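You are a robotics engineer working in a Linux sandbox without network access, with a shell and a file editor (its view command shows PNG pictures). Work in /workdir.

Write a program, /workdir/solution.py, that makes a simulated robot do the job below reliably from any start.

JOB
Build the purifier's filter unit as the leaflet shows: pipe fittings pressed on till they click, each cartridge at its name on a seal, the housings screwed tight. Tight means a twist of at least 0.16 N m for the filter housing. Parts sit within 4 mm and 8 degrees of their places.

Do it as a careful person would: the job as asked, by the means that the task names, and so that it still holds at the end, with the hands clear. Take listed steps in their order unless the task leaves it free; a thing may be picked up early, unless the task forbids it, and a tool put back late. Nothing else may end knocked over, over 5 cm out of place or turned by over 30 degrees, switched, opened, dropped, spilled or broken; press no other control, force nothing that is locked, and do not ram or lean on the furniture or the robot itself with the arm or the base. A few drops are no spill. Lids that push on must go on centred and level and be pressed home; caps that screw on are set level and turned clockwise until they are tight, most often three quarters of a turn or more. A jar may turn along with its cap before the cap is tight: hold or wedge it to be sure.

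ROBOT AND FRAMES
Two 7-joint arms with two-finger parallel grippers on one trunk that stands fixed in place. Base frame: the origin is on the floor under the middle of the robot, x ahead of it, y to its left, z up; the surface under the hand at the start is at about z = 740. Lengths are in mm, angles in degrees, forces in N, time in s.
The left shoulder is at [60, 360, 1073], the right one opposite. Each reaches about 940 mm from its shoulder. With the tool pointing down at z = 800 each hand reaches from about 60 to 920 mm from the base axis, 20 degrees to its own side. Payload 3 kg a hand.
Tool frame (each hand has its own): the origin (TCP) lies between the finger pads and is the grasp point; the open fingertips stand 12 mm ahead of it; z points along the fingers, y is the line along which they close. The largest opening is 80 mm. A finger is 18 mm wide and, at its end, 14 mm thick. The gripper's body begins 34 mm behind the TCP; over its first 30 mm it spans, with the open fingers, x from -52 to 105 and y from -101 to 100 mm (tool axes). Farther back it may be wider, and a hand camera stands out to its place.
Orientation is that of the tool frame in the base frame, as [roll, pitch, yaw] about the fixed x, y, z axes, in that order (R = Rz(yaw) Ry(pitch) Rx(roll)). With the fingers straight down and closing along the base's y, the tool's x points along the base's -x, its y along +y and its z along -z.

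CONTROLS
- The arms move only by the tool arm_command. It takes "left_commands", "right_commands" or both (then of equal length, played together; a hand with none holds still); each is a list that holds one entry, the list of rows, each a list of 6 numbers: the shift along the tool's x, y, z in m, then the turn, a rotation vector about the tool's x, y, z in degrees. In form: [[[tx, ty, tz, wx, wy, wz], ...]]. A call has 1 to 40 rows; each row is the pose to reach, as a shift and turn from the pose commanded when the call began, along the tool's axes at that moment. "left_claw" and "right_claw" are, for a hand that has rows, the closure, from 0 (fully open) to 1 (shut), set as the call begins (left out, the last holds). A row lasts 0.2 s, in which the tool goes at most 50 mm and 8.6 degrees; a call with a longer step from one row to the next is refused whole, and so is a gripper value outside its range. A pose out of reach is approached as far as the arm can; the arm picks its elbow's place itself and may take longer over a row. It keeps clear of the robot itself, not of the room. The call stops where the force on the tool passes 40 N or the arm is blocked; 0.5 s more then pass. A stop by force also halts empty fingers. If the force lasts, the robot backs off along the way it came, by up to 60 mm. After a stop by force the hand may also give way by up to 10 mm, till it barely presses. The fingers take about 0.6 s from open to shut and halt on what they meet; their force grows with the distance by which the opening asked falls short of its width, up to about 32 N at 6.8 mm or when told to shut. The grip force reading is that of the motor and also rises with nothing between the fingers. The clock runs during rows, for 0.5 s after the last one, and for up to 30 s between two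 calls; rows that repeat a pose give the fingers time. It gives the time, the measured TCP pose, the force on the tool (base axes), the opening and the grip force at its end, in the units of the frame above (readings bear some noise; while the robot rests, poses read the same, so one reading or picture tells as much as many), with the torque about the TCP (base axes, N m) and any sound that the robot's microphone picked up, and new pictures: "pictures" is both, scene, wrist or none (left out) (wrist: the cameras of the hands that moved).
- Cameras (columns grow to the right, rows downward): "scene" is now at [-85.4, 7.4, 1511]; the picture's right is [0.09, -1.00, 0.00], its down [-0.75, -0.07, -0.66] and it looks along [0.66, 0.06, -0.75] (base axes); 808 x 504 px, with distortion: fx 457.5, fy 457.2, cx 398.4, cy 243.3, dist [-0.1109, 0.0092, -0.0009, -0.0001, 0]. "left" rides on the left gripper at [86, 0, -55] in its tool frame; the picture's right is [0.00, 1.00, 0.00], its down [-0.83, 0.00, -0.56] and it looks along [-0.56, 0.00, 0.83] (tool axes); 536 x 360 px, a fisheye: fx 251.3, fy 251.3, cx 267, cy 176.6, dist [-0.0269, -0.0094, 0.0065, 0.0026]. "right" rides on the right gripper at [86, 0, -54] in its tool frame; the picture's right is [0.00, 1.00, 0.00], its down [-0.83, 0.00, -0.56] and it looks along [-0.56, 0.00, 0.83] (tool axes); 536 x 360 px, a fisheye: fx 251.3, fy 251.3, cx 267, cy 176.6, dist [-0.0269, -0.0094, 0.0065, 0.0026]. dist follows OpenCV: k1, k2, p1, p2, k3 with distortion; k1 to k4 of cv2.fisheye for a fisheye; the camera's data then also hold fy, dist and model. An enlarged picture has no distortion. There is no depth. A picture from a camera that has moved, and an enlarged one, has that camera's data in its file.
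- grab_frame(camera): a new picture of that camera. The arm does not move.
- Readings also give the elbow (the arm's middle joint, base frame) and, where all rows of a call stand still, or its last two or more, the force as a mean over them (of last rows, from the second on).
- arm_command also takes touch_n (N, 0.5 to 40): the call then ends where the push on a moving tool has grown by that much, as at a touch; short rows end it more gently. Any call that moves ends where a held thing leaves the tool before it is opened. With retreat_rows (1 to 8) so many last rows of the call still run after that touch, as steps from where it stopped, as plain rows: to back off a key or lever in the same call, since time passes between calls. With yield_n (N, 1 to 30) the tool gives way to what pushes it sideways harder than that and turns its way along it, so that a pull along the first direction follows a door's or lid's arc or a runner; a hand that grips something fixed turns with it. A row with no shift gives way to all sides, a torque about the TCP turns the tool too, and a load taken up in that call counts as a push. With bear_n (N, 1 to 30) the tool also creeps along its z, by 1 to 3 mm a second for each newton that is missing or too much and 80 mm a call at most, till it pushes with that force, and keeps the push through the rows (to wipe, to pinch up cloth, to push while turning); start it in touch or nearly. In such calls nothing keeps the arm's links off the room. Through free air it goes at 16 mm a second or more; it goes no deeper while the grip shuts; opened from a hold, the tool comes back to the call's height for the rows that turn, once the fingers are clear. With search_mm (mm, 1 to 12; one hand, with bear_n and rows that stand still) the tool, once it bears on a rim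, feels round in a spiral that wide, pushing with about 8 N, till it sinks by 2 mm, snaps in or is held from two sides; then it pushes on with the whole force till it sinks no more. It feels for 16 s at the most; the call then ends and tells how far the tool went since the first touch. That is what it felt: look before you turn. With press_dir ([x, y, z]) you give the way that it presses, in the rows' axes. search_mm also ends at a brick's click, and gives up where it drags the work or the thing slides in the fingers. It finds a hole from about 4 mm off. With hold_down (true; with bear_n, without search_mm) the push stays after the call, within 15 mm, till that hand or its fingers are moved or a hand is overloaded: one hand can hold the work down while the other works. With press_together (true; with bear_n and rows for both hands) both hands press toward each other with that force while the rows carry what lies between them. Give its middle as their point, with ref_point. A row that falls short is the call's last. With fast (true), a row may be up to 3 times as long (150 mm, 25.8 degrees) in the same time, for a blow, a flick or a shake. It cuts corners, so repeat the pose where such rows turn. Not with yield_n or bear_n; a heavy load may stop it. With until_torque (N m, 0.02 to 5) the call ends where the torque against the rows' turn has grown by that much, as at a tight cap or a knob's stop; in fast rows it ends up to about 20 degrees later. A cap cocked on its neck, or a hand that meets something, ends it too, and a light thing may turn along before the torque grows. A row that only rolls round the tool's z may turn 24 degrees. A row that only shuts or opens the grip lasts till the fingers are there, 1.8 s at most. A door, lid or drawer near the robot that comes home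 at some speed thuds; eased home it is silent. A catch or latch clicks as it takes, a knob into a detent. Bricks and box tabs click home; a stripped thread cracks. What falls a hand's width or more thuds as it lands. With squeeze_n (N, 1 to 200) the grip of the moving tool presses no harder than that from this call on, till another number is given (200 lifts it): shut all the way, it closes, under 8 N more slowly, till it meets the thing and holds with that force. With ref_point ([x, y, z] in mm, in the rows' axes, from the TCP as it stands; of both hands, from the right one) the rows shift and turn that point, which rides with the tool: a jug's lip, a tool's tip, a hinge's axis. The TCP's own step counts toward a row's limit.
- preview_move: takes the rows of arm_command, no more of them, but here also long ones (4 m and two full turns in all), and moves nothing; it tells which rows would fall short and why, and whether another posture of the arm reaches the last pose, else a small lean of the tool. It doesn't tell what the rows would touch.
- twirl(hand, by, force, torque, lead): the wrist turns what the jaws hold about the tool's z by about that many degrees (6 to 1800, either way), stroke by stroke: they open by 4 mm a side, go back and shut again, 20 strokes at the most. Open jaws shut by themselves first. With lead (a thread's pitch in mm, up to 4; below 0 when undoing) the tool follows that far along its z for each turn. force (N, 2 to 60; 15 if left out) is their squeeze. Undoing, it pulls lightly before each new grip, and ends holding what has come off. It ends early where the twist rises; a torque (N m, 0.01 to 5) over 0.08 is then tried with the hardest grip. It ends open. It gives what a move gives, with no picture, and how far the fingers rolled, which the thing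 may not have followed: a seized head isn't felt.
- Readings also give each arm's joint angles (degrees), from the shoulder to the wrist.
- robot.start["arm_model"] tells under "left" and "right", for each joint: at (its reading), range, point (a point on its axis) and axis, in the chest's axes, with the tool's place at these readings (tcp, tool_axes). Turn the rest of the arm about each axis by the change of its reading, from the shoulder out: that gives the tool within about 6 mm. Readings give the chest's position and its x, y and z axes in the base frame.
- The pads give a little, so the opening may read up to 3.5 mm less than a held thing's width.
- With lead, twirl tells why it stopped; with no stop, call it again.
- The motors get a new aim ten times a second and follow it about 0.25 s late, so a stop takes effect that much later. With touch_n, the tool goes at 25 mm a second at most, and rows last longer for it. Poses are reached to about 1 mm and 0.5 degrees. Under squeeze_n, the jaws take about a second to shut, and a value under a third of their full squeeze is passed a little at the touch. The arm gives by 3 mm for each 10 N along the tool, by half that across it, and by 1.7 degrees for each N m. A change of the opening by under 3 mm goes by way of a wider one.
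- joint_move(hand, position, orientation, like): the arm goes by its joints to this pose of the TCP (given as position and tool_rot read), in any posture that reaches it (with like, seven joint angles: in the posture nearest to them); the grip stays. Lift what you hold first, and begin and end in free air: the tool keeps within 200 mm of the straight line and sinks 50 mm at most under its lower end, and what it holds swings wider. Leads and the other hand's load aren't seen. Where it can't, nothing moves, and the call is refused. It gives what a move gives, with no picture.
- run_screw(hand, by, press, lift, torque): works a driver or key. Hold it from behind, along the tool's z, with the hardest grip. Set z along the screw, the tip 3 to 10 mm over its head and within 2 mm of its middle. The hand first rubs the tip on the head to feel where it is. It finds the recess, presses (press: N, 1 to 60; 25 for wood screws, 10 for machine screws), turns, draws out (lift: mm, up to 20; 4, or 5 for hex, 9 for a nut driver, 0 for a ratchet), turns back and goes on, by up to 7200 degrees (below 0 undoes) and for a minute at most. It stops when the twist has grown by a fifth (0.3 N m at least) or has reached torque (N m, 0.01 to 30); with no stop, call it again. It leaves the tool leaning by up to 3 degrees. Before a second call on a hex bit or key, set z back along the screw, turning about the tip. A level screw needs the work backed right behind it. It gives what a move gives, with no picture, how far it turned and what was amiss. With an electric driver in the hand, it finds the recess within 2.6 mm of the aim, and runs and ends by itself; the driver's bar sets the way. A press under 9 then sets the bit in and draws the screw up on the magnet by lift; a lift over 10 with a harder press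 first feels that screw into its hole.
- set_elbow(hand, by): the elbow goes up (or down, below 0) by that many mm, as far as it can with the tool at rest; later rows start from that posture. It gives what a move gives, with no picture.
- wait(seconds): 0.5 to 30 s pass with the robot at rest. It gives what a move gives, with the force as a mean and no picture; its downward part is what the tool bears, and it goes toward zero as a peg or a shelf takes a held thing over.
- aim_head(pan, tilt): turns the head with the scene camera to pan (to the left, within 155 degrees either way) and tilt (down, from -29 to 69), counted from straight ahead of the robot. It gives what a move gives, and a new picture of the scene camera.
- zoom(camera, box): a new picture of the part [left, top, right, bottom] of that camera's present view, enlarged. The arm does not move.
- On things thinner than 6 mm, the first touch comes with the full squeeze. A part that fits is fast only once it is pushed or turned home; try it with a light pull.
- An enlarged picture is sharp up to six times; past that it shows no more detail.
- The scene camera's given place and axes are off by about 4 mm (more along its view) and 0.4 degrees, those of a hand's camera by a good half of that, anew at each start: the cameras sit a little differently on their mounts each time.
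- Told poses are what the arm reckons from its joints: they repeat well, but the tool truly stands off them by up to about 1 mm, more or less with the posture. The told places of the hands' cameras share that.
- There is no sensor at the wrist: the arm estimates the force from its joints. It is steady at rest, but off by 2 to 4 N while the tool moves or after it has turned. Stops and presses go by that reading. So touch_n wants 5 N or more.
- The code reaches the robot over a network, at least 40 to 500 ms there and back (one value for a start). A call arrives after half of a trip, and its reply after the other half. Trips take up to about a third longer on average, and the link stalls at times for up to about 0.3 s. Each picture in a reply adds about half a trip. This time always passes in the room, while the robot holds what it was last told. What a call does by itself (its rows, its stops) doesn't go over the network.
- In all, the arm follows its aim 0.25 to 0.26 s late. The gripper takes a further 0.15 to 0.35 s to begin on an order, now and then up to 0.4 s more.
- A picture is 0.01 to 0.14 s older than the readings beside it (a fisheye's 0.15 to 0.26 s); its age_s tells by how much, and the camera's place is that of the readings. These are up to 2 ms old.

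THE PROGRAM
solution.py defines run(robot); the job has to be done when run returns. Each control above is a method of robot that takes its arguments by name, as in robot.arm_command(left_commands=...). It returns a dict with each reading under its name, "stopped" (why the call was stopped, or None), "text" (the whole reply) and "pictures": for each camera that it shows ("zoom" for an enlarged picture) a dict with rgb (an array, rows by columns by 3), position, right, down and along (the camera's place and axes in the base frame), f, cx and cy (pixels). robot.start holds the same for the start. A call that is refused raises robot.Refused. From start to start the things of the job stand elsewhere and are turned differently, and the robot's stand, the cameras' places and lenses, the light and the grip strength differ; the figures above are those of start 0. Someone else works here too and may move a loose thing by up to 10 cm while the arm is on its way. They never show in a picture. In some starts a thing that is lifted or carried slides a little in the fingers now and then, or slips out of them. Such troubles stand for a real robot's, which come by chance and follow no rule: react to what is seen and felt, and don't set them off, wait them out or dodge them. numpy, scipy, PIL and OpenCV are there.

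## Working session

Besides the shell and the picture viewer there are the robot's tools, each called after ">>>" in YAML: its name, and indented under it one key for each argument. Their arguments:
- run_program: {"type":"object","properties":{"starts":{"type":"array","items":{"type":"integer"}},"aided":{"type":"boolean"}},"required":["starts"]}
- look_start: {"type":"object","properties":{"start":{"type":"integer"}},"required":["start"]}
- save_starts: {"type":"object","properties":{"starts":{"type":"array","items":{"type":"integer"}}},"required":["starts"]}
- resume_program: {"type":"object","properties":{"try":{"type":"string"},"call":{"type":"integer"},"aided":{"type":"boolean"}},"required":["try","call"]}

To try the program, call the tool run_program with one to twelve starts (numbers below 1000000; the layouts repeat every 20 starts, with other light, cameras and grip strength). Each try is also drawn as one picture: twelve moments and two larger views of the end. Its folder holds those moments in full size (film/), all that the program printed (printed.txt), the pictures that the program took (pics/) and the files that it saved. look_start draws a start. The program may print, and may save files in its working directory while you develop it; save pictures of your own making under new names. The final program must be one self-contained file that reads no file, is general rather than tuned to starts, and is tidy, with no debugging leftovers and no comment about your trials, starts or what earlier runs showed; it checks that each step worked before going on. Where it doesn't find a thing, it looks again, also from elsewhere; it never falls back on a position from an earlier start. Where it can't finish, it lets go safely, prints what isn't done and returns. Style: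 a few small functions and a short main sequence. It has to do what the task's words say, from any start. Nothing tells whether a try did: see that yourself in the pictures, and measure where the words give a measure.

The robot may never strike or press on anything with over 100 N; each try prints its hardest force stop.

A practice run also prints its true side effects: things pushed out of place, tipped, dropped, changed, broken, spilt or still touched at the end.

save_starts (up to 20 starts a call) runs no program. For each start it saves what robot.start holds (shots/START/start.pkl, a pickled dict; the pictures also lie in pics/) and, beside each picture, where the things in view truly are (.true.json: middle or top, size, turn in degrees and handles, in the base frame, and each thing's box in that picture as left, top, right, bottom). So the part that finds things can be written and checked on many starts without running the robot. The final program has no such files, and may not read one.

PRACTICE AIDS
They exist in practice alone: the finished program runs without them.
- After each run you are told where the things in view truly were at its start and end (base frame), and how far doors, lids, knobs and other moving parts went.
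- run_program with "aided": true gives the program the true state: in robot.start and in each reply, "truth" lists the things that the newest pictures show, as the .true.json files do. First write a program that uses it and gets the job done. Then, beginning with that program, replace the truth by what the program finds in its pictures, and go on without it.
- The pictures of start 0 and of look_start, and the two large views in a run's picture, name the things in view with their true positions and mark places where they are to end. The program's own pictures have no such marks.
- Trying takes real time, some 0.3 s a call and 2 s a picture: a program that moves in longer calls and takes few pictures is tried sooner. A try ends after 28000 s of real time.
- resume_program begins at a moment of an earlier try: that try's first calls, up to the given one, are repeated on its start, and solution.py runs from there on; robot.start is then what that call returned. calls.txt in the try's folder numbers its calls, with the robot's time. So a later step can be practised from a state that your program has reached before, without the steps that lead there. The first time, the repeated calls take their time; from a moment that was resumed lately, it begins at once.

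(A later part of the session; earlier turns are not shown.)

View /tmp/elbow_check.png

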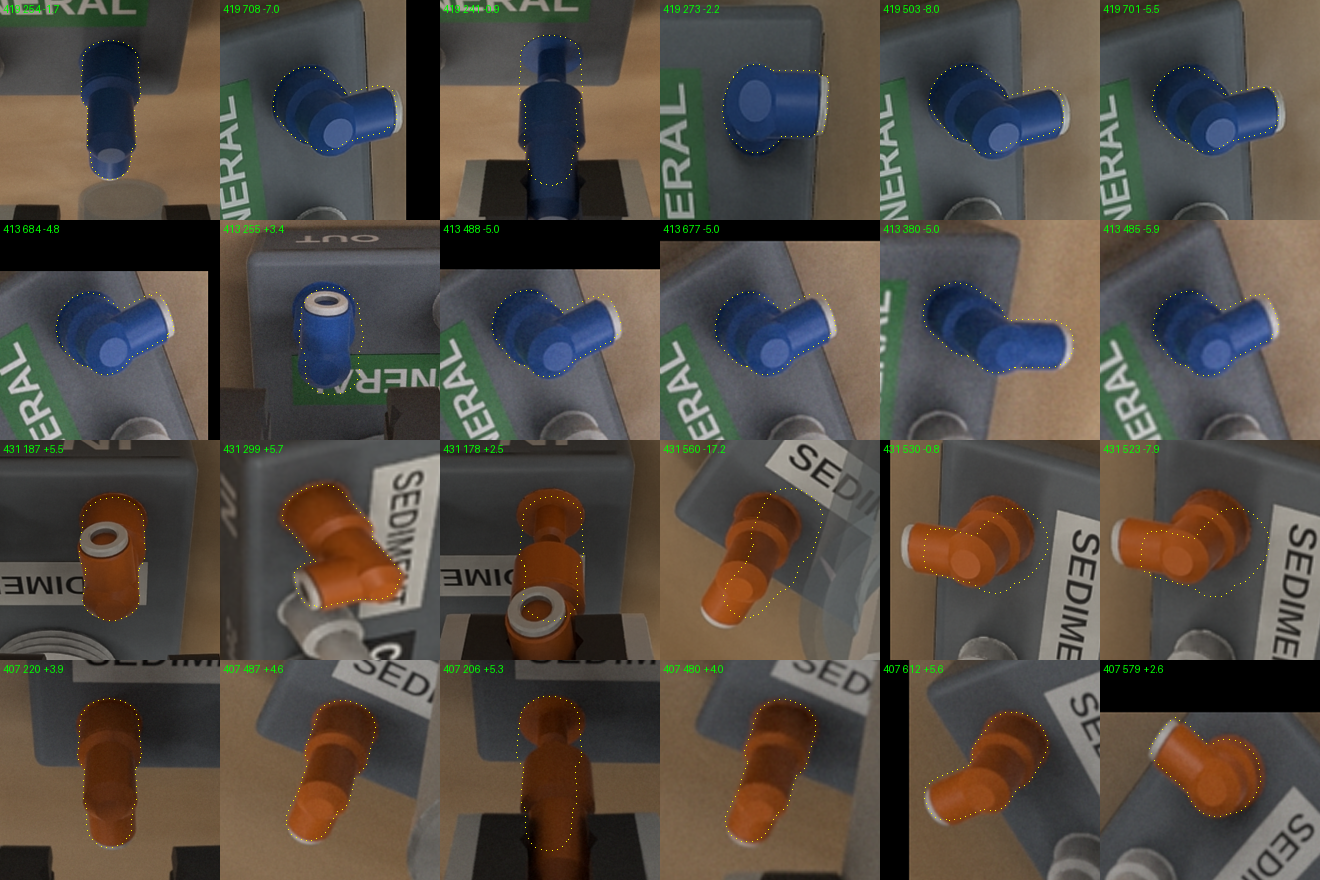

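```bash
cd /workdir && sed -n 760,1330p solution.py
```

```text
        self.parts.remove(part)
        self.forgotten.append(part)

    def doubt(self, part):
        """What is taken off a likeness where such a part has been sought in vain before."""
        near = [old for old in self.forgotten
                if old.kind is part.kind and np.linalg.norm(old.middle - part.middle) < 12]
        return 0.08 * min(len(near), 3)

    def intrusion(self, part, things):
        return max((overlap(part.kind.shape, part.pose, *thing) for thing in things), default=-30.0)

    def move_base(self, pose):
        self.base = pose
        for part in self.parts:
            if part.seat is not None:
                part.pose = pose @ part.seat

    def fit_base(self, view, screens, pose, reach, pivot=None):
        """Takes the base to be near this pose if the view bears that out."""
        screens = screens + [(part.kind.shape, part.pose if part.seat is None else pose @ part.seat)
                             for part in self.parts]
        pose = raised(pose, TABLE)
        if reach > 5:
            pose = best_shift(view, BASE, 'white', pose, reach, screens)
            pose = fit([(view, BASE)], pose, ON_TABLE, 6, screens=screens)[0]
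        pose, support = fit([(view, BASE)], pose, [2, 2, 0.7, 0, 0, 1], 2.5, pivot, screens)
        if support > 0.6:
            self.move_base(pose)
        return support > 0.6

    def find_base(self, view, screens=()):
        if self.base is not None and self.fit_base(view, list(screens), self.base, 20):
            return True
        return any(self.fit_base(view, list(screens), pose, 8) for pose in guess_base(view))

    def track_base(self, view, screens, pivot):
        """Learns the base's place from a close view, most exactly at the pivot; says whether it showed."""
        return self.fit_base(view, screens, self.base, 3, pivot) or self.find_base(view, screens)

    def map_table(self, view):
        """Marks the stretch of table around the base that bears nothing but the known things."""
        side = self.side
        bare = view.shows('wood', self.spots[:, None])[:, 0] > 0.5
        covered = view.holds(view.project(self.spots)) & ~unhidden(view, self.spots, self.things())
        known = ndimage.binary_dilation(covered.reshape(side, side)) | bare.reshape(side, side)
        patches = ndimage.label(ndimage.binary_opening(known, iterations=2))[0]
        self.clear = patches.ravel() == patches.ravel()[self.cell(self.base[None, :3, 3])]

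    def cell(self, points):
        cells = np.clip(np.round((points - self.spots[0])[:, :2] / 10), 0, self.side - 1)
        return cells.astype(int) @ [self.side, 1]

    def skyline(self):
        """For each cell of the table, the height of the tallest thing on it or close by."""
        heights = np.where(self.clear, TABLE, TABLE + BOWL.top)
        for shape, pose in self.things():
            if shape is not LEAFLET:
                points = apply(pose, shape.skin)
                np.maximum.at(heights, self.cell(points), points[:, 2])
        return ndimage.maximum_filter(heights.reshape(self.side, -1), 5).ravel()

    def changes(self, before, now):
        """The cells beyond the clear stretch in which something has turned up between two views."""
        points = self.spots[:, None] + block([-3, 3], [-3, 3], [10])
        old, new = (sample(view.tones, view.project(points)).mean(1) for view in (before, now))
        shown = unhidden(before, self.spots, []) & unhidden(now, self.spots, [])
        changed = shown & (np.linalg.norm(new - old, axis=1) > 0.12)
        changed = ndimage.binary_opening(changed.reshape(self.side, -1))
        return ndimage.binary_dilation(changed, iterations=2).ravel() & ~self.clear

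    def ground(self, spacing, cells):
        """Spots where a part can come to rest: those in these cells and those on the base's deck."""
        spots = table_grid(self.base[:3, 3], 600, spacing)
        behind, beside, _ = apply(inverse(self.leaflet), spots).T
        spots = spots[(behind < -4) | (abs(beside) > 215)]
        depth = BASE.depth(apply(inverse(self.base), spots + [0, 0, 10]))
        return spots[cells[self.cell(spots)] & (depth < -5)], spots[depth > -15] + [0, 0, DECK]

    def discover(self, view, screens):
        """Adds those of the missing parts that this view shows standing on the table."""
        spots = self.ground(2.5, self.clear)[0]
        spots = spots[view.holds(view.project(spots + [0, 0, 20]), -40)]
        for enough in (0.66, 0.58) if len(spots) else ():
            known = self.things() + screens
            found = [Guess(score, Part(kind, pose)) for kind in self.missing()
                     for score, pose in find_standing(view, kind, spots, known, len(kind.seats) + 3)]
            for guess in sorted(found, key=lambda guess: -guess.score):
                part, known = guess.part, self.things()
                if (guess.score - self.doubt(part) > enough and part.kind in self.missing()
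                        and in_sight(view, part.kind.shape, part.pose, known + screens) > 0.4
                        and self.intrusion(part, known) < 1):
                    self.parts.append(part)

    def relocate(self, part, view, screens):
        """Looks for a loose part near its place and corrects that; returns the likeness.

        The known pose is kept against others that fit hardly better, and against distant views.
        """
        kind, others = part.kind, self.things(part) + screens
        spots = table_grid((0, 0), 15, 2.5) * [1, 1, 0] + part.pose[:3, 3]
        attitudes = [turn(z=yaw) @ turn(*rotvec(part.pose)) for yaw in range(0, kind.period or 1, 15)]
        seeds = peaks(*scan([view], kind, attitudes, spots, others), spots, 1)
        seeds += [part.pose @ turn(z=180)] if kind.period == 360 else []
        rivals = [refine([view], kind, seed, others) for seed in seeds]
        score, pose = refine([view], kind, part.pose, others)
        score, pose = highest([(score, pose)] + [rival for rival in rivals if rival[0] > score + 0.05])
        blur = 8 if np.linalg.norm(view.eye - part.middle) > 550 else 0
        if score > 0.45 and apart(pose, part.pose) >= blur:
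            part.pose = pose
        return score

    def review(self, view, screens, but=None):
        """Corrects the loose parts that this view shows well, and drops those that are gone."""
        for part in self.loose():
            sight = in_sight(view, part.kind.shape, part.pose, self.things(part) + screens)
            ray = view.eye - part.middle
            if part is not but and sight > 0.7 and ray[2] > 0.55 * np.linalg.norm(ray):
                if self.relocate(part, view, screens) < 0.3 and sight > 0.85:
                    self.parts.remove(part)
        if self.missing():
            self.discover(view, screens)

    def add_guesses(self, guesses, view, screens, cells):
        """Adds to the guesses what this view suggests about missing parts that have fallen."""
        others = [(part.kind.shape, part.pose) for part in self.parts]
        for kind in self.missing():
            spots = np.vstack(self.ground(max(2.5, kind.shape.radius / 12), cells))
            for score, pose in guess_fallen(view, kind, spots, self.things() + screens):
                part = Part(kind, pose)
                guess = Guess(score - self.doubt(part), part, view.eye)
                rivals = [old for old in guesses if old.part.kind is kind
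                          and np.linalg.norm(old.part.middle - part.middle) < 0.8 * kind.shape.radius]
                if (all(old.eye is not None and old.score < guess.score for old in rivals)
                        and self.intrusion(part, others) < 6):
                    guesses[:] = [old for old in guesses if old not in rivals] + [guess]

    def settle_guess(self, guess, views):
        """Finds from close views how far along the line of sight a guessed part lies, and how."""
        kind, middle, step = guess.part.kind, guess.part.middle, guess.part.kind.shape.radius / 8
        ray = (guess.eye - middle) / (guess.eye - middle)[2]
        line = middle + np.outer(np.arange(TABLE + 5, TABLE + 120, step) - middle[2], ray)
        spots = (line[:, None] + block([-step, 0, step], [-step, 0, step], [0])).reshape(-1, 3)
        score, pose = find_fallen(views, kind, spots, guess.part.pose, self.things())
        guess.part, guess.eye = Part(kind, settled(kind, pose, 8)), None
        guess.score = score - self.doubt(guess.part)
        guess.score -= 0.03 * max(0, self.intrusion(guess.part, self.things()) - 6)


# ---------------------------------------------------------------- the arms

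class Setback(Exception):
    """A step did not work out; the work goes on after a new look."""


def rows_from(start, poses):
    """The poses as command rows, each turn counted on from the one before."""
    rows, last = [], np.zeros(3)
    for step in (inverse(start) @ pose for pose in poses):
        short = rotvec(step)
        long = short * (1 - 360 / max(np.linalg.norm(short), 1e-6))
        last = min(short, long, key=lambda way: np.linalg.norm(way - last))
        rows.append([*(step[:3, 3] / 1000), *last])
    return np.round(rows, 6).tolist()


class Arm:
    def __init__(self, robot, side):
        self.robot, self.side, self.reply = robot, side, robot.start
        self.outward = 1 if side == 'left' else -1
        self.shoulder = np.array([60, 360 * self.outward, 1073])
        self.home = shift(330, 600 * self.outward, 1050) @ pointing_down()
        self.camera, self.heard = Camera(robot, side), ''
        self.load, self.width = None, 0.0
        self.eye = inverse(self.pose) @ camera_pose(self.camera.lens)

    @property
    def pose(self):
        pose = shift(*self.reply[self.side + '_position'])
        angles = self.reply[self.side + '_tool_rot']
        pose[:3, :3] = Rotation.from_euler('xyz', angles, degrees=True).as_matrix()
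        return pose

    @property
    def yaw(self):
        return bearing(self.pose[:, 1]) - 90

    @property
    def gap(self):
        return self.reply[self.side + '_finger_gap']

    @property
    def torque(self):
        return self.reply[self.side + '_moment'][2]

    @property
    def grip(self):
        return Grip(inverse(self.load.pose), self.width)

    def holds(self):
        return self.gap > 4

    def clicked(self):
        return self.heard.rfind('snap') > self.heard.rfind('pop')

    def screens(self):
        hand = [(finger_shape(round(self.gap)), self.pose), (PALM, self.pose)]
        return hand + ([(self.load.kind.shape, self.pose @ self.load.pose)] if self.load else [])

    def wrist(self, pose, swivel=0):
        """Where the wrist stands for this tool pose, if it is swung so far about the tool's axis."""
        axis = pose[:3, 2]
        point = pose[:3, 3] - 207 * axis
        side = np.cross(point - self.shoulder, axis)
        offset = np.cos(np.radians(swivel)) * np.cross(axis, side) + np.sin(np.radians(swivel)) * side
        return point - 88 * offset / np.linalg.norm(side)

    def stretch(self, pose):
        return np.linalg.norm(self.wrist(pose) - self.shoulder)

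    def middle_yaw(self, pose):
        """The yaw that leaves the last joint in the middle of its range at this place."""
        return bearing(pose[:3, 3] - self.shoulder) - 45 * self.outward

    def twist(self, pose):
        return wrap(bearing(pose[:3, 1]) - 90 - self.middle_yaw(pose))

    def reaches(self, pose, spare=0):
        return 280 < self.stretch(pose) < 726 - spare and abs(self.twist(pose)) < 152 - spare

    def path(self, start, end, step, angle=7.5):
        """Evenly spaced poses up to the end, turning the way round that the wrist allows."""
        first, last = (self.middle_yaw(pose) + self.twist(pose) for pose in (start, end))
        lean = rotvec(inverse(turn(z=-first) @ start) @ turn(z=-last) @ end)
        way = end[:3, 3] - start[:3, 3]
        count = max(np.linalg.norm(way) / step, (abs(last - first) + np.linalg.norm(lean)) / angle)
        poses = []
        for share in np.linspace(0, 1, int(count) + 2)[1:]:
            poses.append(turn(z=share * (last - first)) @ start @ turn(*(share * lean)))
            poses[-1][:3, 3] = start[:3, 3] + share * way
        return poses

    def can_follow(self, waypoints):
        """Asks the robot whether the arm could go through these poses."""
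        poses = [pose for start, end in zip([self.pose] + waypoints, waypoints)
                 for pose in self.path(start, end, 500, 60)]
        reply = self.robot.preview_move(**{self.side + '_commands': [rows_from(self.pose, poses)]})
        return 'every row is in reach' in reply['text']

    def follow(self, poses, gap=None, **options):
        """Goes through the poses; returns why the arm stopped early, or None."""
        if gap is not None:
            options[self.side + '_claw'] = float(np.clip(1 - gap / 80, 0, 1))
        for first in range(0, len(poses), 24):
            rows = rows_from(self.pose, poses[first:first + 24])
            self.reply = self.robot.arm_command(**{self.side + '_commands': [rows]}, **options)
            self.heard += ' '.join(re.findall('heard:.*', self.reply['text']))
            if self.reply['stopped']:
                break
        return self.reply['stopped']

    def go(self, *waypoints, step=45, **options):
        """Goes through the waypoints and makes sure that it got there."""
        for _ in range(4):
            poses = [pose for start, end in zip((self.pose,) + waypoints, waypoints)
                     for pose in self.path(start, end, step)]
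            if self.follow(poses + poses[-1:], **options):
                raise Setback(self.reply['stopped'])
            waypoints, miss = waypoints[-1:], inverse(self.pose) @ waypoints[-1]
            if np.linalg.norm(miss[:3, 3]) < 2 and np.linalg.norm(rotvec(miss)) < 1.5:
                return
        raise Setback('the arm fell short')

    def feel(self, goal, force=7):
        """Goes slowly toward the goal until it touches something; says whether it did."""
        return bool(self.follow(self.path(self.pose, goal, 5), touch_n=force))

    def press(self, force, rows=6, **options):
        """Pushes straight down with this force."""
        down = (-self.pose[2, :3]).tolist()
        return self.follow([self.pose] * rows, bear_n=force, press_dir=down, **options)

    def roll(self, angle, step, **options):
        """Turns the hand about its own axis, clockwise as seen from behind it."""
        angles = np.linspace(0, angle, int(abs(angle) / step) + 2)[1:]
        return self.follow([self.pose @ turn(z=share) for share in angles], **options)

    def askew(self):
        """Whether the elbow has wandered aside, which brings the shoulder near its limits."""
        return abs(self.reply[self.side + '_joint angles'][2]) > 40

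    def unwind(self):
        """Takes up the posture of the start again; the tool ends where it is."""
        self.reply = self.robot.joint_move(
            hand=self.side, position=self.reply[self.side + '_position'],
            orientation=self.reply[self.side + '_tool_rot'],
            like=self.robot.start[self.side + '_joint angles'])

    def set_gap(self, gap):
        self.follow([self.pose], gap=gap)

    def squeeze(self):
        """Shuts the fingers; a stop by force halts them, so they are told again."""
        for _ in range(3):
            if not self.follow([self.pose], gap=0):
                return
        raise Setback('the fingers do not shut')

    def look(self, points):
        """An enlarged picture that holds these points."""
        lens, local = self.camera.lens, apply(inverse(self.pose @ self.eye), points)
        off = np.hypot(local[:, :1], local[:, 1:2]) + 1e-6
        pixels = lens['f'] * np.arctan2(off, local[:, 2:]) * local[:, :2] / off
        half = np.clip(np.ptp(pixels, axis=0).max() / 2 + 12, 45, 165)
        middle = (pixels.min(0) + pixels.max(0)) / 2 + (lens['cx'], lens['cy'])
        middle = np.clip(middle, half, np.array(lens['rgb'].shape[1::-1]) - half)
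        return self.camera.take(np.r_[middle - half, middle + half]).placed(self.pose @ self.eye)

    def calibrate(self):
        """Finds the camera's true place on the open hand; returns the wide view that it used."""
        view = self.look(apply(self.pose, block([10], [-62, 62], [-20, 90])))
        self.eye = shift(*mount_error(view.placed(self.eye), 80)) @ self.eye
        return view.placed(self.pose @ self.eye)


# ---------------------------------------------------------------- choosing grasps and ways

TILTS = (0, 15, -15, 30, -30, 40, -40, 50, -50)
FINGER_ROOM, MARGIN, BLOCKED = 12, 4, 100
FOREARM = Shape([lathe((-65, 35), (-35, 68), (35, 68), (65, 35))])


@dataclass
class Stance:
    """A tool pose for gripping a part, with its cost and the loose parts that are in its way."""
    cost: float = np.inf
    tool: np.ndarray = None
    blockers: list = ()


@dataclass
class Plan:
    """How one arm takes a part to a goal."""
    cost: float = np.inf
    arm: Arm = None
    part: Part = None
    grip: Grip = None
    goal: np.ndarray = None
    blockers: list = ()


def upright_grips(kind, grips, tilts):
    """Groups of grips on an upright part, from each side that it allows, each group with its cost."""
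    yaws = range(0, 360, 180 if kind.period else 15)
    for grip, tilt in product(grips, tilts):
        tips = 12 * np.cos(np.radians(tilt)) + 9 * np.sin(np.radians(abs(tilt)))
        place = raised(grip.pose, max(grip.pose[2, 3], kind.ledge + tips + 1.5))
        poses = [place @ pointing_down(yaw, tilt) @ shift(z=-grip.short) for yaw in yaws]
        yield abs(tilt) + 35 * grips.index(grip), [Grip(pose, grip.width) for pose in poses]


def holds_on(part):
    """Yields the cost, a level frame and the width for each way of closing on a fallen part.

    The kind's own holds come first; any grip around the middle serves to get it out of a corner.
    """
    kind = part.kind
    for hold, offset in product(kind.holds, range(0, 360, 20)):
        place = part.pose @ hold.pose
        line = place[:3, 1] if kind.period else np.cross(place[:3, 2], [0, 0, 1])
        frame = shift(*place[:3, 3]) @ turn(z=bearing(line) - 90 + offset)
        along = abs(frame[:3, 1] @ place[:3, :3]).clip(0, 1)
        skew = np.degrees(np.arccos(along[1]) if kind.period else np.arcsin(along[2]))
        if skew < 28:
            yield 20 * round(skew / 7), frame, hold.width
    for offset, aside in product(range(0, 360, 15), (0, -7, 7)):
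        frame = shift(*part.middle) @ turn(z=bearing(part.pose[:, 2]) + offset)
        span = apply(inverse(frame) @ part.pose, kind.shape.corners)[:, 1]
        if np.ptp(span) < 73:
            cost = 300 + 5 * abs(aside) + 30 * (offset % 90 > 0)
            yield cost, frame @ shift(aside, (span.min() + span.max()) / 2), np.ptp(span)


def fallen_grips(part):
    """Groups of grips on a fallen part, with the fingers closing level, each group with its cost."""
    floor, groups = lowest(part.kind.shape, part.pose) + 1.5, {}
    for (cost, frame, width), tilt, lift in product(holds_on(part), (0, -20, 20, -35, -50), (0, 5, 10, 16)):
        tool = frame @ pointing_down(0, tilt)
        tool = shift(z=lift + max(0, floor - lowest(finger_shape(0), tool))) @ tool
        if tool[2, 3] - frame[2, 3] < 11 + min(width, part.kind.shape.high[1] * 2) / 6:
            key = cost + abs(tilt) / 4 + 5 * lift, tilt, cost < 300 and width
            groups.setdefault(key, []).append(Grip(inverse(part.pose) @ tool, width))
    return [(key[0], groups[key]) for key in sorted(groups)]


def landings(kind, grip):
    """The best two ways to leave a held part on the floor at the origin, with their costs.

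    It is to stand upright, or nearly so; failing that it is laid flat, to be gripped anew.
    """
    options = []
    for tilt in range(-70, 71):
        pose = resting(kind.shape, pointing_down(0, tilt) @ inverse(grip.pose))
        tool, lean = pose @ grip.pose, leaning(kind, pose)
        drop = max(0, 0.5 - lowest(finger_shape(0), tool), MARGIN + 2 - lowest(HAND, tool))
        if drop < 10 and (lean < 20 or abs(lean - 90) < 30):
            cost = 3 * lean if lean < 20 else 150 + 2 * apply(pose, kind.shape.centre)[2]
            options.append((cost + 4 * drop + abs(tilt) / 4, tilt, shift(z=drop) @ pose))
    options.sort(key=lambda option: option[0])
    others = [option for option in options if abs(option[1]) < abs(options[0][1]) - 10]
    return [(cost, pose) for cost, _, pose in options[:1] + others[:1]]


def onto(seat, kind):
    """The goals at which a part sits on this seat, whatever the grip."""
    return lambda grip: [(0, seat @ turn(z=yaw)) for yaw in range(0, 360, kind.period or 15)]


def onto_table(spots, kind):
    """The goals on these spots of the table that a given grip allows."""
    return lambda grip: [(cost, spot @ turn(z=yaw) @ pose) for cost, pose in landings(kind, grip)
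                         for spot in spots for yaw in range(0, 360, 30)]


def hover_height(world, tool, hanging=12):
    """The height from which the hand, and what hangs so far below it, pass over every part."""
    tops = [corners(part.kind.shape, part.pose)[:, 2].max() for part in world.parts]
    return max(tops + [TABLE + BOWL.top]) + 18 + max(hanging, tool[2, 3] - lowest(HAND, tool))


def limbs(arm, tool, gap):
    """The shapes and poses of the fingers, the hand, and the forearm wherever the wrist may swing."""
    wrist = arm.wrist(tool)
    inward = (arm.shoulder - wrist) / arm.stretch(tool)
    forearm = [wrist + inward * 90, wrist + inward * 180] + [arm.wrist(tool, s) for s in (-35, 0, 35)]
    hand = [(finger_shape(round(gap)), shift(z=MARGIN) @ tool), (HAND, tool)]
    return hand + [(FOREARM, shift(*point)) for point in forearm]


def room(bodies, shape, pose):
    """How far a thing stays from the nearest of these bodies."""
    return -max(overlap(shape, pose, *body) for body in bodies)


def rate(world, arm, part, pose, grip, margin=MARGIN):
    """The stance that grips the part at this pose; it costs more near things, limits and past bumps.

    Parts that themselves wait for a free way must not be in it. After setbacks the costs are
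    shuffled, so that other ways get their turn.
    """
    tool = pose @ grip.pose
    hover = raised(tool, hover_height(world, tool, tool[2, 3] - lowest(part.kind.shape, pose)))
    if not (arm.reaches(tool, margin) and arm.reaches(hover, margin)):
        return Stance()
    bodies = limbs(arm, tool, grip.width + FINGER_ROOM)
    bodies += [(finger_shape(round(grip.width) - 4), bodies[0][1])] if margin <= 0 else []
    others = [other for other in world.loose() if other not in [part] + world.waiting]
    rooms = [room(bodies, *thing) for thing in world.things(part, *others)]
    if min(rooms + [lowest(*body) - TABLE for body in bodies[:2]]) < margin:
        return Stance()
    rooms = [room(bodies, other.kind.shape, other.pose) for other in others] + rooms
    blockers = [other for other, left in zip(others, rooms) if left < margin]
    hand = np.vstack([apply(place, shape.skin[::4]) for shape, place in bodies[:2]])
    strange = np.clip(1 - (hand[:, 2] - TABLE) / 150, 0, 1) * ~world.clear[world.cell(hand)]
    screens = [(other.kind.shape, other.pose) for other in world.parts
               if other not in [part] + blockers and 30 < apart(other.pose, pose) < 130]
    view = View(np.empty((400, 400)), shift(z=25) @ tool @ arm.eye, 200, (200, 200))
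    bumps = sum(apart(tool @ shift(z=-60), old @ shift(z=-60)) < 30 for old in world.bumps)
    cost = (BLOCKED * (len(blockers) + 4 * bumps) + 1.5 * (18 - np.clip(min(rooms), MARGIN, 18))
            + 600 * strange.mean() + 50 * (1 - in_sight(view, part.kind.shape, pose, screens))
            + 4 * (arm.twist(tool) / 100) ** 2
            + np.interp(arm.stretch(tool), [660, 705, 725], [0, 10, 110]))
    return Stance(cost + 25 * world.setbacks * world.dice.random(), tool, blockers)


def cheapest(options, default):
    return min(options, key=lambda option: option.cost, default=default)


def best_goal(world, arm, part, grip, goals):
    """The cheapest stance that leaves the part at one of the (cost, pose) goals."""
    best = Stance()
    for cost, pose in goals:
        stance = rate(world, arm, part, pose, grip) if cost < best.cost else Stance()
        best = cheapest([best, replace(stance, cost=stance.cost + cost)], best)
    return best


def plan_move(world, arms, part, grips, goals):
    """Ways for one arm to take the part by one of the grips to one of the goals for that grip."""
    plans, margin = [], 0 if part.astray else MARGIN
    for (extra, group), arm in product(grips, arms):
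        limit = cheapest(plans, Plan()).cost + 20 - extra
        if limit < 20 or room([(HAND, group[0].pose)], part.kind.shape, np.eye(4)) < 3:
            continue
        picks = [(rate(world, arm, part, part.pose, grip, margin), grip) for grip in group]
        for pick, grip in sorted(picks, key=lambda entry: entry[0].cost)[:1 if len(group) > 4 else 2]:
            place = best_goal(world, arm, part, grip, goals(grip)) if pick.cost < limit else Stance()
            if place.cost < np.inf:
                cost = pick.cost + place.cost + extra + 0.03 * apart(pick.tool, place.tool)
                goal = place.tool @ inverse(grip.pose)
                plans.append(Plan(cost, arm, part, grip, goal, pick.blockers + place.blockers))
    return plans


def free_spots(world, arms, part, avoid=()):
    """A few places on bare table that both arms reach, as far as can be from all other things."""
    space = 10 * ndimage.distance_transform_edt(world.clear.reshape(world.side, -1)).ravel()
    for shape, pose in world.things(part) + list(avoid):
        away = cKDTree(apply(pose, shape.skin)[:, :2]).query(world.spots[:, :2])[0]
        space = np.minimum(space, away + (25 if shape.top < 40 else 0))
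    far = np.max([np.hypot(*(world.spots - arm.shoulder)[:, :2].T) for arm in arms], 0)
    merit = np.minimum(space, 140) - 0.5 * np.maximum(far - 690, 0)
    merit[(space < part.kind.shape.high[0] + 42) | (world.spots[:, 0] < 320)] = -np.inf
    poses = []
    while len(poses) < 3 and merit.max() > -np.inf:
        best = world.spots[merit.argmax()]
        poses.append(shift(*best))
        merit[np.linalg.norm(world.spots - best, axis=1) < 90] = -np.inf
    return poses


def passing_height(world, arm, tool, skyline):
    """How high the tool has to be here: an empty hand stays high, a part just clears things."""
    def bodies(pose):
        load = [(arm.load.kind.shape, pose @ arm.load.pose)] if arm.load else []
        return limbs(arm, pose, arm.gap if load else 80) + load

    height = hover_height(world, tool)
    if arm.load:
        points = np.vstack([apply(pose, shape.skin) for shape, pose in bodies(tool)])
        height = tool[2, 3] + 18 + (skyline[world.cell(points)] - points[:, 2]).max()
    while (world.leaflet is not None and height < 1200
           and room(bodies(raised(tool, height)), LEAFLET, world.leaflet) < 8):
        height += 20
    return height


def route(world, arm, goal):
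    """Waypoints up, across and to over the goal; the corners are given twice, to keep them sharp."""
    skyline = world.skyline()
    start, end = (raised(pose, max(pose[2, 3], passing_height(world, arm, pose, skyline)))
                  for pose in (arm.pose, goal))
    poses = [start] + arm.path(start, end, 30)
    heights = [max(pose[2, 3], passing_height(world, arm, pose, skyline)) for pose in poses]
    poses = list(map(raised, poses, ndimage.maximum_filter1d(heights, 3)))
    return poses[:1] + poses + poses[-1:] + [end]


# ---------------------------------------------------------------- looking around

def around(pose, radius):
    return apply(shift(*pose[:3, 3]), ring(radius, count=8))


class Bench:
    """The arms and the head camera, and what is known of the table."""

    def __init__(self, robot):
        self.robot, self.world, self.head = robot, World(), Camera(robot, 'scene')
        self.arms = [Arm(robot, side) for side in ('left', 'right')]
        self.head_error, self.wide_view = np.eye(4), None

    def park(self, arms):
        for arm in arms:
            if np.linalg.norm(arm.pose[:3, 3] - arm.home[:3, 3]) > 10:
                arm.go(*route(self.world, arm, arm.home), gap=None if arm.load else 80)
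                if arm.askew() and not arm.load:
                    arm.unwind()

    def travel(self, arm, goal, gap=None):
```

```bash
cd /workdir && sed -n 1330,1885p solution.py
```

```text
    def travel(self, arm, goal, gap=None):
        self.park(other for other in self.arms if other is not arm)
        arm.go(*route(self.world, arm, goal), gap=gap)

    def overview(self, reach=390):
        """The head camera's picture of the table around the base, with the arms out of the way."""
        self.park(self.arms)
        lens, middle = self.head.lens, self.world.base[1, 3]
        view = View(lens['rgb'], camera_pose(lens), lens['f'], (lens['cx'], lens['cy']))
        pixels = view.project(np.array([[x, middle + y, z] for y in (-reach, reach)
                                        for x, z in ((300, TABLE), (960, TABLE + 130))]))
        view = self.head.take(np.r_[pixels.min(0), pixels.max(0)])
        return view.placed(self.head_error @ view.pose)

    def first_survey(self):
        """Finds the base and the leaflet, and puts the three cameras in agreement."""
        world = self.world
        self.park(self.arms)
        middle = np.outer([0.27, 0.73], self.head.lens['rgb'].shape[1::-1]).ravel()
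        for pan in (0, 25, -25):
            self.robot.aim_head(pan=pan, tilt=46)
            if world.find_base(self.head.take(middle)):
                break
        else:
            raise Setback('the base is not in sight')
        self.head.lens = self.robot.aim_head(pan=bearing(world.base[:, 3]), tilt=50)['pictures']['scene']
        for arm in self.arms:
            lookout = world.base[:3, 3] + [-150, 60 * arm.outward, 250]
            self.travel(arm, shift(*lookout) @ pointing_down())
            world.find_base(arm.calibrate(), arm.screens())
        base, view = world.base, self.overview()
        world.find_base(view)
        self.head_error = shift(*(base - world.base)[:3, 3])
        view = view.placed(self.head_error @ view.pose)
        world.base, world.leaflet = base, find_leaflet(view, base)
        world.discover(view, [])
        world.map_table(view)
        self.wide_view = self.overview(600)

    def viewpoints(self, points):
        """Yields the arms and poses for a look from above, each with which of the points would show."""
        world = self.world
        places = world.base[:3, 3] + block((-250, -120, 0, 100), range(-500, 501, 100), [250])
        places = places[world.clear[world.cell(places)]]
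        for place, yaw, arm in product(places, range(0, 360, 90), self.arms):
            tool = shift(*place) @ pointing_down(yaw)
            if arm.reaches(tool, 10) and room(limbs(arm, tool, 80), LEAFLET, world.leaflet) > 15:
                view = View(np.empty((400, 400)), tool @ arm.eye, 300, (200, 200))
                screens = world.things() + [(finger_shape(80), tool), (PALM, tool)]
                yield arm, tool, unhidden(view, points, screens)

    def sweep(self):
        """Yields views with their screens: the head's, then the hands' of what the head can't see."""
        world, view = self.world, self.overview()
        if not world.find_base(view):
            raise Setback('the base is not in sight')
        yield view, []
        spots = np.vstack(world.ground(25, world.clear))
        spots = spots[np.abs(spots - world.base[:3, 3]).max(1) <= 400]
        spots = spots[np.all([shape.depth(apply(inverse(pose), spots + [0, 0, 8])) < -7
                              for shape, pose in world.things()], 0)]
        spots = spots[:, None] + ring(10, 8, count=4)
        unseen = spots[~unhidden(view, spots.reshape(-1, 3), world.things()).reshape(-1, 4).all(1)]
        for _ in range(10):
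            options = [(arm, tool, shown.reshape(-1, 4).all(1))
                       for arm, tool, shown in self.viewpoints(unseen.reshape(-1, 3))]
            arm, tool, shown = max(options, key=lambda option: option[2].sum())
            if shown.any():
                self.travel(arm, tool, gap=80)
                yield arm.look(unseen[shown].reshape(-1, 3)), arm.screens()
            unseen = unseen[~shown] if shown.any() and not shown.all() else spots

    def circle(self, part):
        """Views of the place where a part may lie, from three sides."""
        def merit(arm, tool, shown):
            way = (tool @ arm.eye)[:3, 3] - part.middle
            distance, rays = np.linalg.norm(way), [view.eye - part.middle for view in views]
            cosine = max((ray @ way / np.linalg.norm(ray) / distance for ray in rays), default=0)
            spread = np.degrees(np.arccos(min(1, cosine)))
            return 100 * shown.mean() + min(spread, 45) - distance / 8 - apart(arm.pose, tool) / 60

        shape, views = part.kind.shape, []
        options = list(self.viewpoints(apply(part.pose, shape.core)))
        for _ in range(3):
            arm, tool, _ = max(options, key=lambda option: merit(*option))
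            self.travel(arm, tool, gap=80)
            views.append(arm.look(part.middle + ring(shape.radius + 30, count=8)))
        return views

    def follow_up(self, guesses, promising, enough):
        """Looks closely at the most promising guesses, and takes those that are good enough."""
        world = self.world
        for guess in sorted(guesses, key=lambda guess: -guess.score)[:8]:
            if guess.part.kind in world.missing() and guess.part not in world.parts:
                if guess.eye is not None and guess.score > promising:
                    world.settle_guess(guess, self.circle(guess.part))
                others = [(part.kind.shape, part.pose) for part in world.parts]
                if guess.eye is None and guess.score > enough and world.intrusion(guess.part, others) < 9:
                    world.parts.append(guess.part)

    def find_all(self):
        """Finds the missing parts; after a setback, also those that have fallen or rolled away."""
        world, guesses, seen = self.world, [], []
        for view, screens in self.sweep():
            seen.append((view, screens))
            world.review(view, screens)
            if world.setbacks:
                world.add_guesses(guesses, view, screens, world.clear)
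                self.follow_up(guesses, 0.62, 0.62)
            if not world.missing():
                return
        self.follow_up(guesses, 0.3, 0.62)
        if world.missing() and world.setbacks:
            wide = self.overview(600)
            for view, screens in seen + [(wide, [])]:
                world.add_guesses(guesses, view, screens, world.changes(self.wide_view, wide))
            self.follow_up(guesses, 0.3, 0.62)
        self.follow_up(guesses, 1.0, 0.42)
        if world.missing():
            raise Setback('not found: ' + ', '.join(kind.name for kind in world.missing()))


# ---------------------------------------------------------------- handling parts

def close_in(bench, plan):
    """Comes down around the part, looking twice on the way, and grips it."""
    world, arm, part, kind = bench.world, plan.arm, plan.part, plan.part.kind
    bench.travel(arm, part.pose @ plan.grip.pose, gap=plan.grip.width + FINGER_ROOM)
    for radius, above in ((130, 25), (40, 0)):
        view = arm.look(np.vstack([around(part.pose, radius), corners(kind.shape, part.pose)]))
        if kind is BOSS and not world.find_base(view, arm.screens()):
            raise Setback('the base is gone')
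        if kind is not BOSS and world.relocate(part, view, arm.screens()) < 0.3:
            world.forget(part)
            raise Setback(f'the {kind.name} is not where it was')
        world.review(view, arm.screens(), but=part)
        stance = rate(world, arm, part, part.pose, plan.grip, margin=-3 if part.astray else 1)
        if stance.cost == np.inf or stance.blockers:
            raise Setback('things stand otherwise than planned')
        arm.go(raised(stance.tool, arm.pose[2, 3]), step=15)
        if arm.feel(shift(z=above) @ stance.tool, 8) and arm.pose[2, 3] > stance.tool[2, 3] + 4:
            world.bumps.append(stance.tool)
            world.parts.remove(part)
            raise Setback('the hand met something')
    arm.squeeze()
    if not -(plan.grip.width / 2 if part.astray else 4) < arm.gap - plan.grip.width < 5:
        world.forget(part)
        raise Setback('the fingers missed the part')


def pick_up(bench, plan):
    close_in(bench, plan)
    world, arm = bench.world, plan.arm
    world.parts.remove(plan.part)
    world.carried, world.bumps = plan.part.kind, []
    arm.load, arm.width = Part(plan.part.kind, inverse(plan.grip.pose)), arm.gap
    arm.go(shift(z=20) @ arm.pose, step=10)


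def measure_load(arm, view):
    """Finds how the part sits between the fingers, also if it has slid or swung there."""
    if not arm.holds():
        raise Setback('the part has slipped out')
    kind, view = arm.load.kind, view.placed(arm.eye)
    screens = [(finger_shape(round(arm.gap)), np.eye(4)), (PALM, np.eye(4))]

    def settle(pose, handicap=0.0):
        spread = [2, 1, 2, 0.5, 1.5, 3 if kind.period else 0]
        pose, support = fit([(view, kind.shape)], pose, spread, 3, np.zeros(3), screens)
        return support - handicap, pose

    fits = [settle(arm.load.pose)]
    if fits[0][0] < 0.8:
        small, tries = coarse(view, np.zeros(3), 1.2), []
        offsets = block(np.arange(-12, 13, 1.5), [0], np.arange(-6, 19, 1.5))
        for swing in range(-24, 25, 4):
            pose = turn(y=swing) @ arm.load.pose
            score = likeness(small, kind.shape, kind.colour, pose, offsets, screens)
            tries.append((score.max(), shift(*offsets[score.argmax()]) @ pose))
        fits += [settle(pose, 0.1) for pose in leading(tries, 3)]
    arm.load.pose = highest(fits)[1]


def check_base(world, arm, view, pivot):
    """Makes sure that the base is about where it was, and learns its place more exactly."""
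    before = world.base
    if not world.track_base(view, arm.screens(), pivot):
        arm.go(raised(arm.pose, TABLE + 280))
        world.find_base(arm.look(around(before, 250)), arm.screens())
    elif apart(world.base, before) < 12:
        return
    raise Setback('the base is not where it was')


def line_up(bench, arm, goal, above, on_base):
    """Brings the held part to so far over its goal, which may be given in the base's frame.

    Returns the tool pose at which the part would be at the goal.
    """
    world, shape = bench.world, arm.load.kind.shape

    def place():
        return world.base @ goal if on_base else goal

    bench.travel(arm, shift(z=above + 10) @ place() @ arm.grip.pose)
    for radius in (120, 55):
        view = arm.look(np.vstack([around(place(), radius), corners(shape, arm.pose @ arm.load.pose)]))
        measure_load(arm, view)
        if on_base:
            check_base(world, arm, view, place()[:3, 3])
        world.review(view, arm.screens())
        stance = rate(world, arm, arm.load, place(), arm.grip, margin=1 if on_base else -2)
        if stance.cost == np.inf or stance.blockers:
            raise Setback('the way down is blocked')
        arm.go(raised(stance.tool, arm.pose[2, 3]), step=15)
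        if radius > 100 and arm.feel(shift(z=above) @ stance.tool, 8):
            raise Setback('the part met something')
    return stance.tool


def let_go(bench, arm, seat=None):
    """Opens the fingers and lifts them off; returns the part as it now stands, and a view of it."""
    world, kind = bench.world, arm.load.kind
    pose = settled(kind, arm.pose @ arm.load.pose, 25) if seat is None else world.base @ seat
    part = Part(kind, pose, seat)
    arm.set_gap(arm.width + FINGER_ROOM)
    arm.load = world.carried = None
    world.parts.append(part)
    arm.go(shift(z=30) @ arm.pose, step=15)
    return part, arm.look(np.vstack([around(part.pose, 50), corners(kind.shape, part.pose)]))


def put_down(bench, arm, spot):
    tool = line_up(bench, arm, spot, 12, on_base=False)
    arm.feel(shift(z=-2) @ tool, 5)
    bench.world.review(let_go(bench, arm)[1], arm.screens())


def drag_base(bench, plan, slide):
    """Grips the base by a boss and slides it over the table."""
    world, arm = bench.world, plan.arm
    world.parts.append(plan.part)
    try:
        close_in(bench, plan)
    finally:
        world.parts = [part for part in world.parts if part is not plan.part]
    arm.feel(slide @ arm.pose, 25)
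    world.move_base(standing(arm.pose @ inverse(plan.part.seat @ plan.grip.pose)))
    arm.set_gap(plan.grip.width + FINGER_ROOM)
    bench.travel(arm, arm.pose)
    if not world.find_base(arm.look(corners(BASE, world.base)), arm.screens()):
        raise Setback('the base is not where it was')


def recover(bench):
    """Frees the hands after a setback: what one still holds is set down on the table."""
    world = bench.world
    for arm in bench.arms:
        if arm.load and arm.holds():
            goals = onto_table(free_spots(world, [arm], arm.load), arm.load.kind)(arm.grip)
            stance = best_goal(world, arm, arm.load, arm.grip, goals)
            if stance.tool is None:
                raise Setback('there is no room to set the part down')
            put_down(bench, arm, stance.tool @ arm.load.pose)
        arm.load = None
        if arm.pose[2, 3] < hover_height(world, arm.pose) - 5:
            arm.set_gap(min(80, round(arm.gap) + FINGER_ROOM))
            arm.go(raised(arm.pose, hover_height(world, arm.pose)), step=15)
    world.carried = None


# ---------------------------------------------------------------- making room

def best_plan(bench, plans):
    """The cheapest of the plans that the robot says it can follow, or None."""
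    for plan in sorted(plans, key=lambda plan: plan.cost)[:6]:
        bench.park(arm for arm in bench.arms if arm is not plan.arm or arm.askew())
        ends = [plan.part.pose @ plan.grip.pose, plan.goal @ plan.grip.pose]
        height = hover_height(bench.world, ends[0], plan.part.kind.shape.top)
        if plan.arm.can_follow([raised(end, z) for end in ends for z in (height, end[2, 3], height)]):
            return plan
    return None


def clear_plan(bench, make_plans, avoid=()):
    """A plan with nothing in its way, or None; first sets aside the loose parts that hinder it."""
    for _ in range(6):
        plan = best_plan(bench, make_plans())
        if plan is None or not plan.blockers:
            return plan
        hands = [(HAND, pose @ plan.grip.pose) for pose in (plan.part.pose, plan.goal)]
        tallest = max(plan.blockers, key=lambda part: part.kind.shape.top)
        if len(bench.world.waiting) > 3 or not set_aside(bench, tallest, list(avoid) + hands):
            break
    raise Setback('the way cannot be cleared')


def set_aside(bench, part, avoid=()):
    """Stands a loose part on a free spot that both arms reach; says whether there was a way."""
    world, kind = bench.world, part.kind

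    def plans():
        grips = fallen_grips(part)
        if part.pose[2, 2] > 0.999:
            last_resorts = [(cost + 300, group) for cost, group in grips]
            grips = list(upright_grips(kind, kind.grips, TILTS)) + last_resorts
        goals = onto_table(free_spots(world, bench.arms, part, avoid), kind)
        return plan_move(world, bench.arms, part, grips, goals) if part in world.parts else []

    world.waiting.append(part)
    try:
        plan = clear_plan(bench, plans, avoid)
    finally:
        world.waiting.pop()
    if plan:
        pick_up(bench, plan)
        put_down(bench, plan.arm, plan.goal)
    return plan is not None


def pull_base(bench, distance):
    """Clears the table before the base and slides the base so far toward the robot."""
    world, slide = bench.world, shift(-distance)
    if world.base[0, 3] - distance < 570:
        raise Setback('there is no room to draw the base nearer')
    way = [(BASE, shift(-along) @ world.base) for along in np.linspace(0, distance, 4)[1:]]
    for part in sorted(world.loose(), key=lambda part: -part.kind.shape.top):
        if room(way, part.kind.shape, part.pose) < 15 and not set_aside(bench, part, way):
            raise Setback(f'the {part.kind.name} is in the way of the base')

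    def plans():
        for x, yaw in product(POSTS[1:3], range(0, 180, 45)):
            seat = shift(x, POST_ROW) @ turn(z=yaw)
            boss = Part(BOSS, world.base @ seat, seat)
            grips = upright_grips(BOSS, BOSS.grips, TILTS)
            for plan in plan_move(world, bench.arms, boss, grips, onto(boss.pose, BOSS)):
                sweep = [(HAND, place @ seat @ plan.grip.pose) for _, place in way]
                met = [part for part in world.loose() if room(sweep, part.kind.shape, part.pose) < MARGIN]
                yield replace(plan, cost=plan.cost + BLOCKED * len(met), blockers=plan.blockers + met)

    plan = clear_plan(bench, plans, way)
    if plan is None:
        raise Setback('the base cannot be gripped')
    drag_base(bench, plan, slide)


def restore_order(bench):
    """Finds every part, and stands up those that have fallen."""
    world = bench.world
    for _ in range(6):
        if world.missing():
            bench.find_all()
        astray = [part for part in world.parts if part.astray]
        if not astray:
            return
        if not any(set_aside(bench, part) for part in astray):
            pull_base(bench, 45)
    raise Setback('a part does not stay upright')


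def upright_arms(bench, place, stretch=712):
    """The arms that can stand upright over a housing at this place."""
    tool = raised(place @ pointing_down(), TABLE + DECK + 2 * BOWL.top + 22)
    return [arm for arm in bench.arms if arm.stretch(tool) < stretch]


def fetch_base(bench):
    """Makes sure that an upright hand can stand over each of the base's posts."""
    def within_reach(pull, stretch=702):
        base = shift(-pull) @ bench.world.base
        return all(upright_arms(bench, base @ seat, stretch) for seat in HOUSING.seats)

    if not within_reach(0):
        pull_base(bench, next(filter(within_reach, range(0, 150, 5)), 150) + 12)
    if not within_reach(0, 707):
        raise Setback('the base did not come near enough')


def plan_fitting(bench, kind, seat):
    """A free way for a part of this kind to its seat, if need be after moving it or the base."""
    world = bench.world

    def plans(parts):
        place = world.base @ seat
        arms = upright_arms(bench, place) if kind is HOUSING else bench.arms
        grips = list(upright_grips(kind, kind.grips[:1], TILTS[:5]))
        return [plan for part in parts for plan in plan_move(world, arms, part, grips, onto(place, kind))]

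    for _ in range(4):
        plan = clear_plan(bench, lambda: plans(world.loose(kind)))
        if plan:
            return plan
        seat_is_open = plans([Part(kind, world.base @ seat)])
        if not (seat_is_open and any(set_aside(bench, part) for part in world.loose(kind))):
            pull_base(bench, 45)
    raise Setback('no grasp leads to the seat')


# ---------------------------------------------------------------- the steps of the job

TIGHT = 0.22  # N m: the 0.16 that the job asks for, and some to spare for the reading's noise


def push_on(arm, tool, force, slack):
    """Presses the held part down its pin or post, feeling for the hole if it stays too high."""
    def is_down():
        return arm.clicked() or arm.pose[2, 3] - tool[2, 3] < slack

    arm.heard = ''
    arm.feel(shift(z=-1) @ tool, 6)
    arm.press(force)
    if not is_down():
        arm.press(force, search_mm=4)
    if not is_down():
        raise Setback('the part does not go on')


def click_home(arm, tool):
    """Makes sure that a fitting has clicked and stays fast when the fingers open.

    One that has tipped in the fingers rights itself on its pin, and is then pressed again.
    """
    for _ in range(4):
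        arm.set_gap(arm.width + 8)
        if arm.clicked():
            return
        arm.go(shift(z=1.5) @ tool, step=5)
        arm.squeeze()
        arm.press(20)
    if not arm.clicked():
        raise Setback('no click was heard')


def is_seated(world, arm, part, view):
    """Whether the hand's view shows the part all the way down on its seat."""
    screens = world.things(part) + arm.screens()
    pose, support = fit([(view, part.kind.shape)], part.pose, [1, 1, 5, 0, 0, 0], 6, screens=screens)
    return support > 0.4 and pose[2, 3] - part.pose[2, 3] < 4


def install(bench, kind, seat):
    """Brings a part of this kind to its seat and presses it on; returns the part."""
    world, plan = bench.world, plan_fitting(bench, kind, seat)
    arm, goal = plan.arm, inverse(world.base) @ plan.goal
    pick_up(bench, plan)
    entry = (POST_TOP if kind is SEAL or kind in CARTRIDGES else BOSS_TOP) - seat[2, 3]
    tool = line_up(bench, arm, goal, entry + 7, on_base=True)
    push_on(arm, tool, 20 if kind in FITTINGS else 7, 10 if kind is HOUSING else 3.5)
    if apart(arm.pose, tool) > 3:
        dragged = shift(*(arm.pose - tool)[:2, 3])
        world.move_base(dragged @ world.base)
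        tool = dragged @ tool
    if kind in FITTINGS:
        click_home(arm, tool)
    part, view = let_go(bench, arm, goal)
    world.track_base(view, arm.screens(), part.middle)
    if kind in [SEAL] + CARTRIDGES and not is_seated(world, arm, part, view):
        world.parts.remove(part)
        raise Setback(f'the {kind.name} is not on its seat')
    return part


def stroke(arm, cap, angle):
    """Grips the cap and turns it clockwise; returns by how much, and the twist that it then bore."""
    width = HOUSING.grips[0].width
    arm.go(shift(*cap[:2, 3], max(arm.pose[2, 3], cap[2, 3]) + 0.5) @ pointing_down(arm.yaw), step=10)
    twist = arm.twist(arm.pose)
    if twist - angle < -140 and arm.roll(twist - min(140, angle - 60), 22):
        raise Setback('the hand met something while turning back')
    arm.squeeze()
    if abs(arm.gap - width) > 4:
        raise Setback('the fingers missed the cap')
    twist = arm.twist(arm.pose)
    arm.roll(angle, 15 if angle > 100 else 7, bear_n=6)
    turned, torque = twist - arm.twist(arm.pose), arm.torque
    arm.set_gap(width + 10)
    return turned, torque - arm.torque


def turn_till_tight(arm, part):
    """Turns a housing to the end of its thread, and on in short strokes till it is felt to be tight."""
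    for _ in range(12):
        angle = np.clip(THREAD_ANGLE + 20 - part.turned, 20, 280)
        turned, torque = stroke(arm, part.pose @ HOUSING.grips[0].pose, angle)
        part.turned += turned
        if part.turned > THREAD_ANGLE and torque > TIGHT:
            print(f'the housing bears a twist of {torque:.2f} N m')
            return
    raise Setback('the housing does not get tight')


def screw_tight(bench, part):
    """Screws down a housing that has been set on its thread."""
    world, grip = bench.world, HOUSING.grips[0]
    arm = min(upright_arms(bench, part.pose, 722), key=lambda arm: apart(arm.pose, part.pose), default=None)
    if arm is None:
        pull_base(bench, 45)
        raise Setback('the housing was out of reach')
    over = shift(*apply(part.pose, grip.pose[:3, 3])) @ pointing_down(arm.yaw)
    if apart(arm.pose, over) > 30:
        bench.travel(arm, over, gap=grip.width + FINGER_ROOM)
        check_base(world, arm, arm.look(around(part.pose, 120)), part.pose[:3, 3])
    cap = part.pose @ grip.pose
    arm.go(shift(*cap[:2, 3], arm.pose[2, 3]) @ pointing_down(arm.yaw), step=15)
    proud = THREAD_HEIGHT * max(0, 1 - part.turned / THREAD_ANGLE)
    arm.feel(raised(arm.pose, cap[2, 3] + proud), 8)
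    turn_till_tight(arm, part)
    arm.set_gap(grip.width + FINGER_ROOM)
    arm.go(shift(z=30) @ arm.pose, step=15)
    view = arm.look(np.vstack([around(part.pose, 50), corners(BOWL, part.pose)]))
    world.fit_base(view, arm.screens(), world.base, 3, part.middle)
    if not is_seated(world, arm, part, view):
        raise Setback('the housing is not all the way down')


def persist(bench, step, *arguments):
    """Does a step, and again after each setback, several times at most."""
    world = bench.world
    for world.setbacks in range(10):
        try:
            recover(bench)
            if world.leaflet is None:
                bench.first_survey()
            if world.setbacks:
                bench.find_all()
            restore_order(bench)
            return step(bench, *arguments)
        except Exception as setback:
            print('setback:', setback)
    raise Setback('too many setbacks')


def withdraw(bench):
    """Sets down what is still held, and takes the hands clear."""
    for _ in range(4):
        try:
            recover(bench)
            return bench.park(bench.arms)
        except Exception as setback:
            print('setback:', setback)


def run(robot):
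    bench = Bench(robot)
    to_do = [(kind, seat) for kind in KINDS for seat in kind.seats]
    try:
        persist(bench, fetch_base)
        while to_do:
            part = persist(bench, install, *to_do[0])
            if part.kind is HOUSING:
                persist(bench, screw_tight, part)
            print('fitted:', to_do.pop(0)[0].name)
    except Setback as setback:
        print(f'stopped ({setback}); not fitted:', ', '.join(kind.name for kind, _ in to_do))
    finally:
        withdraw(bench)
```

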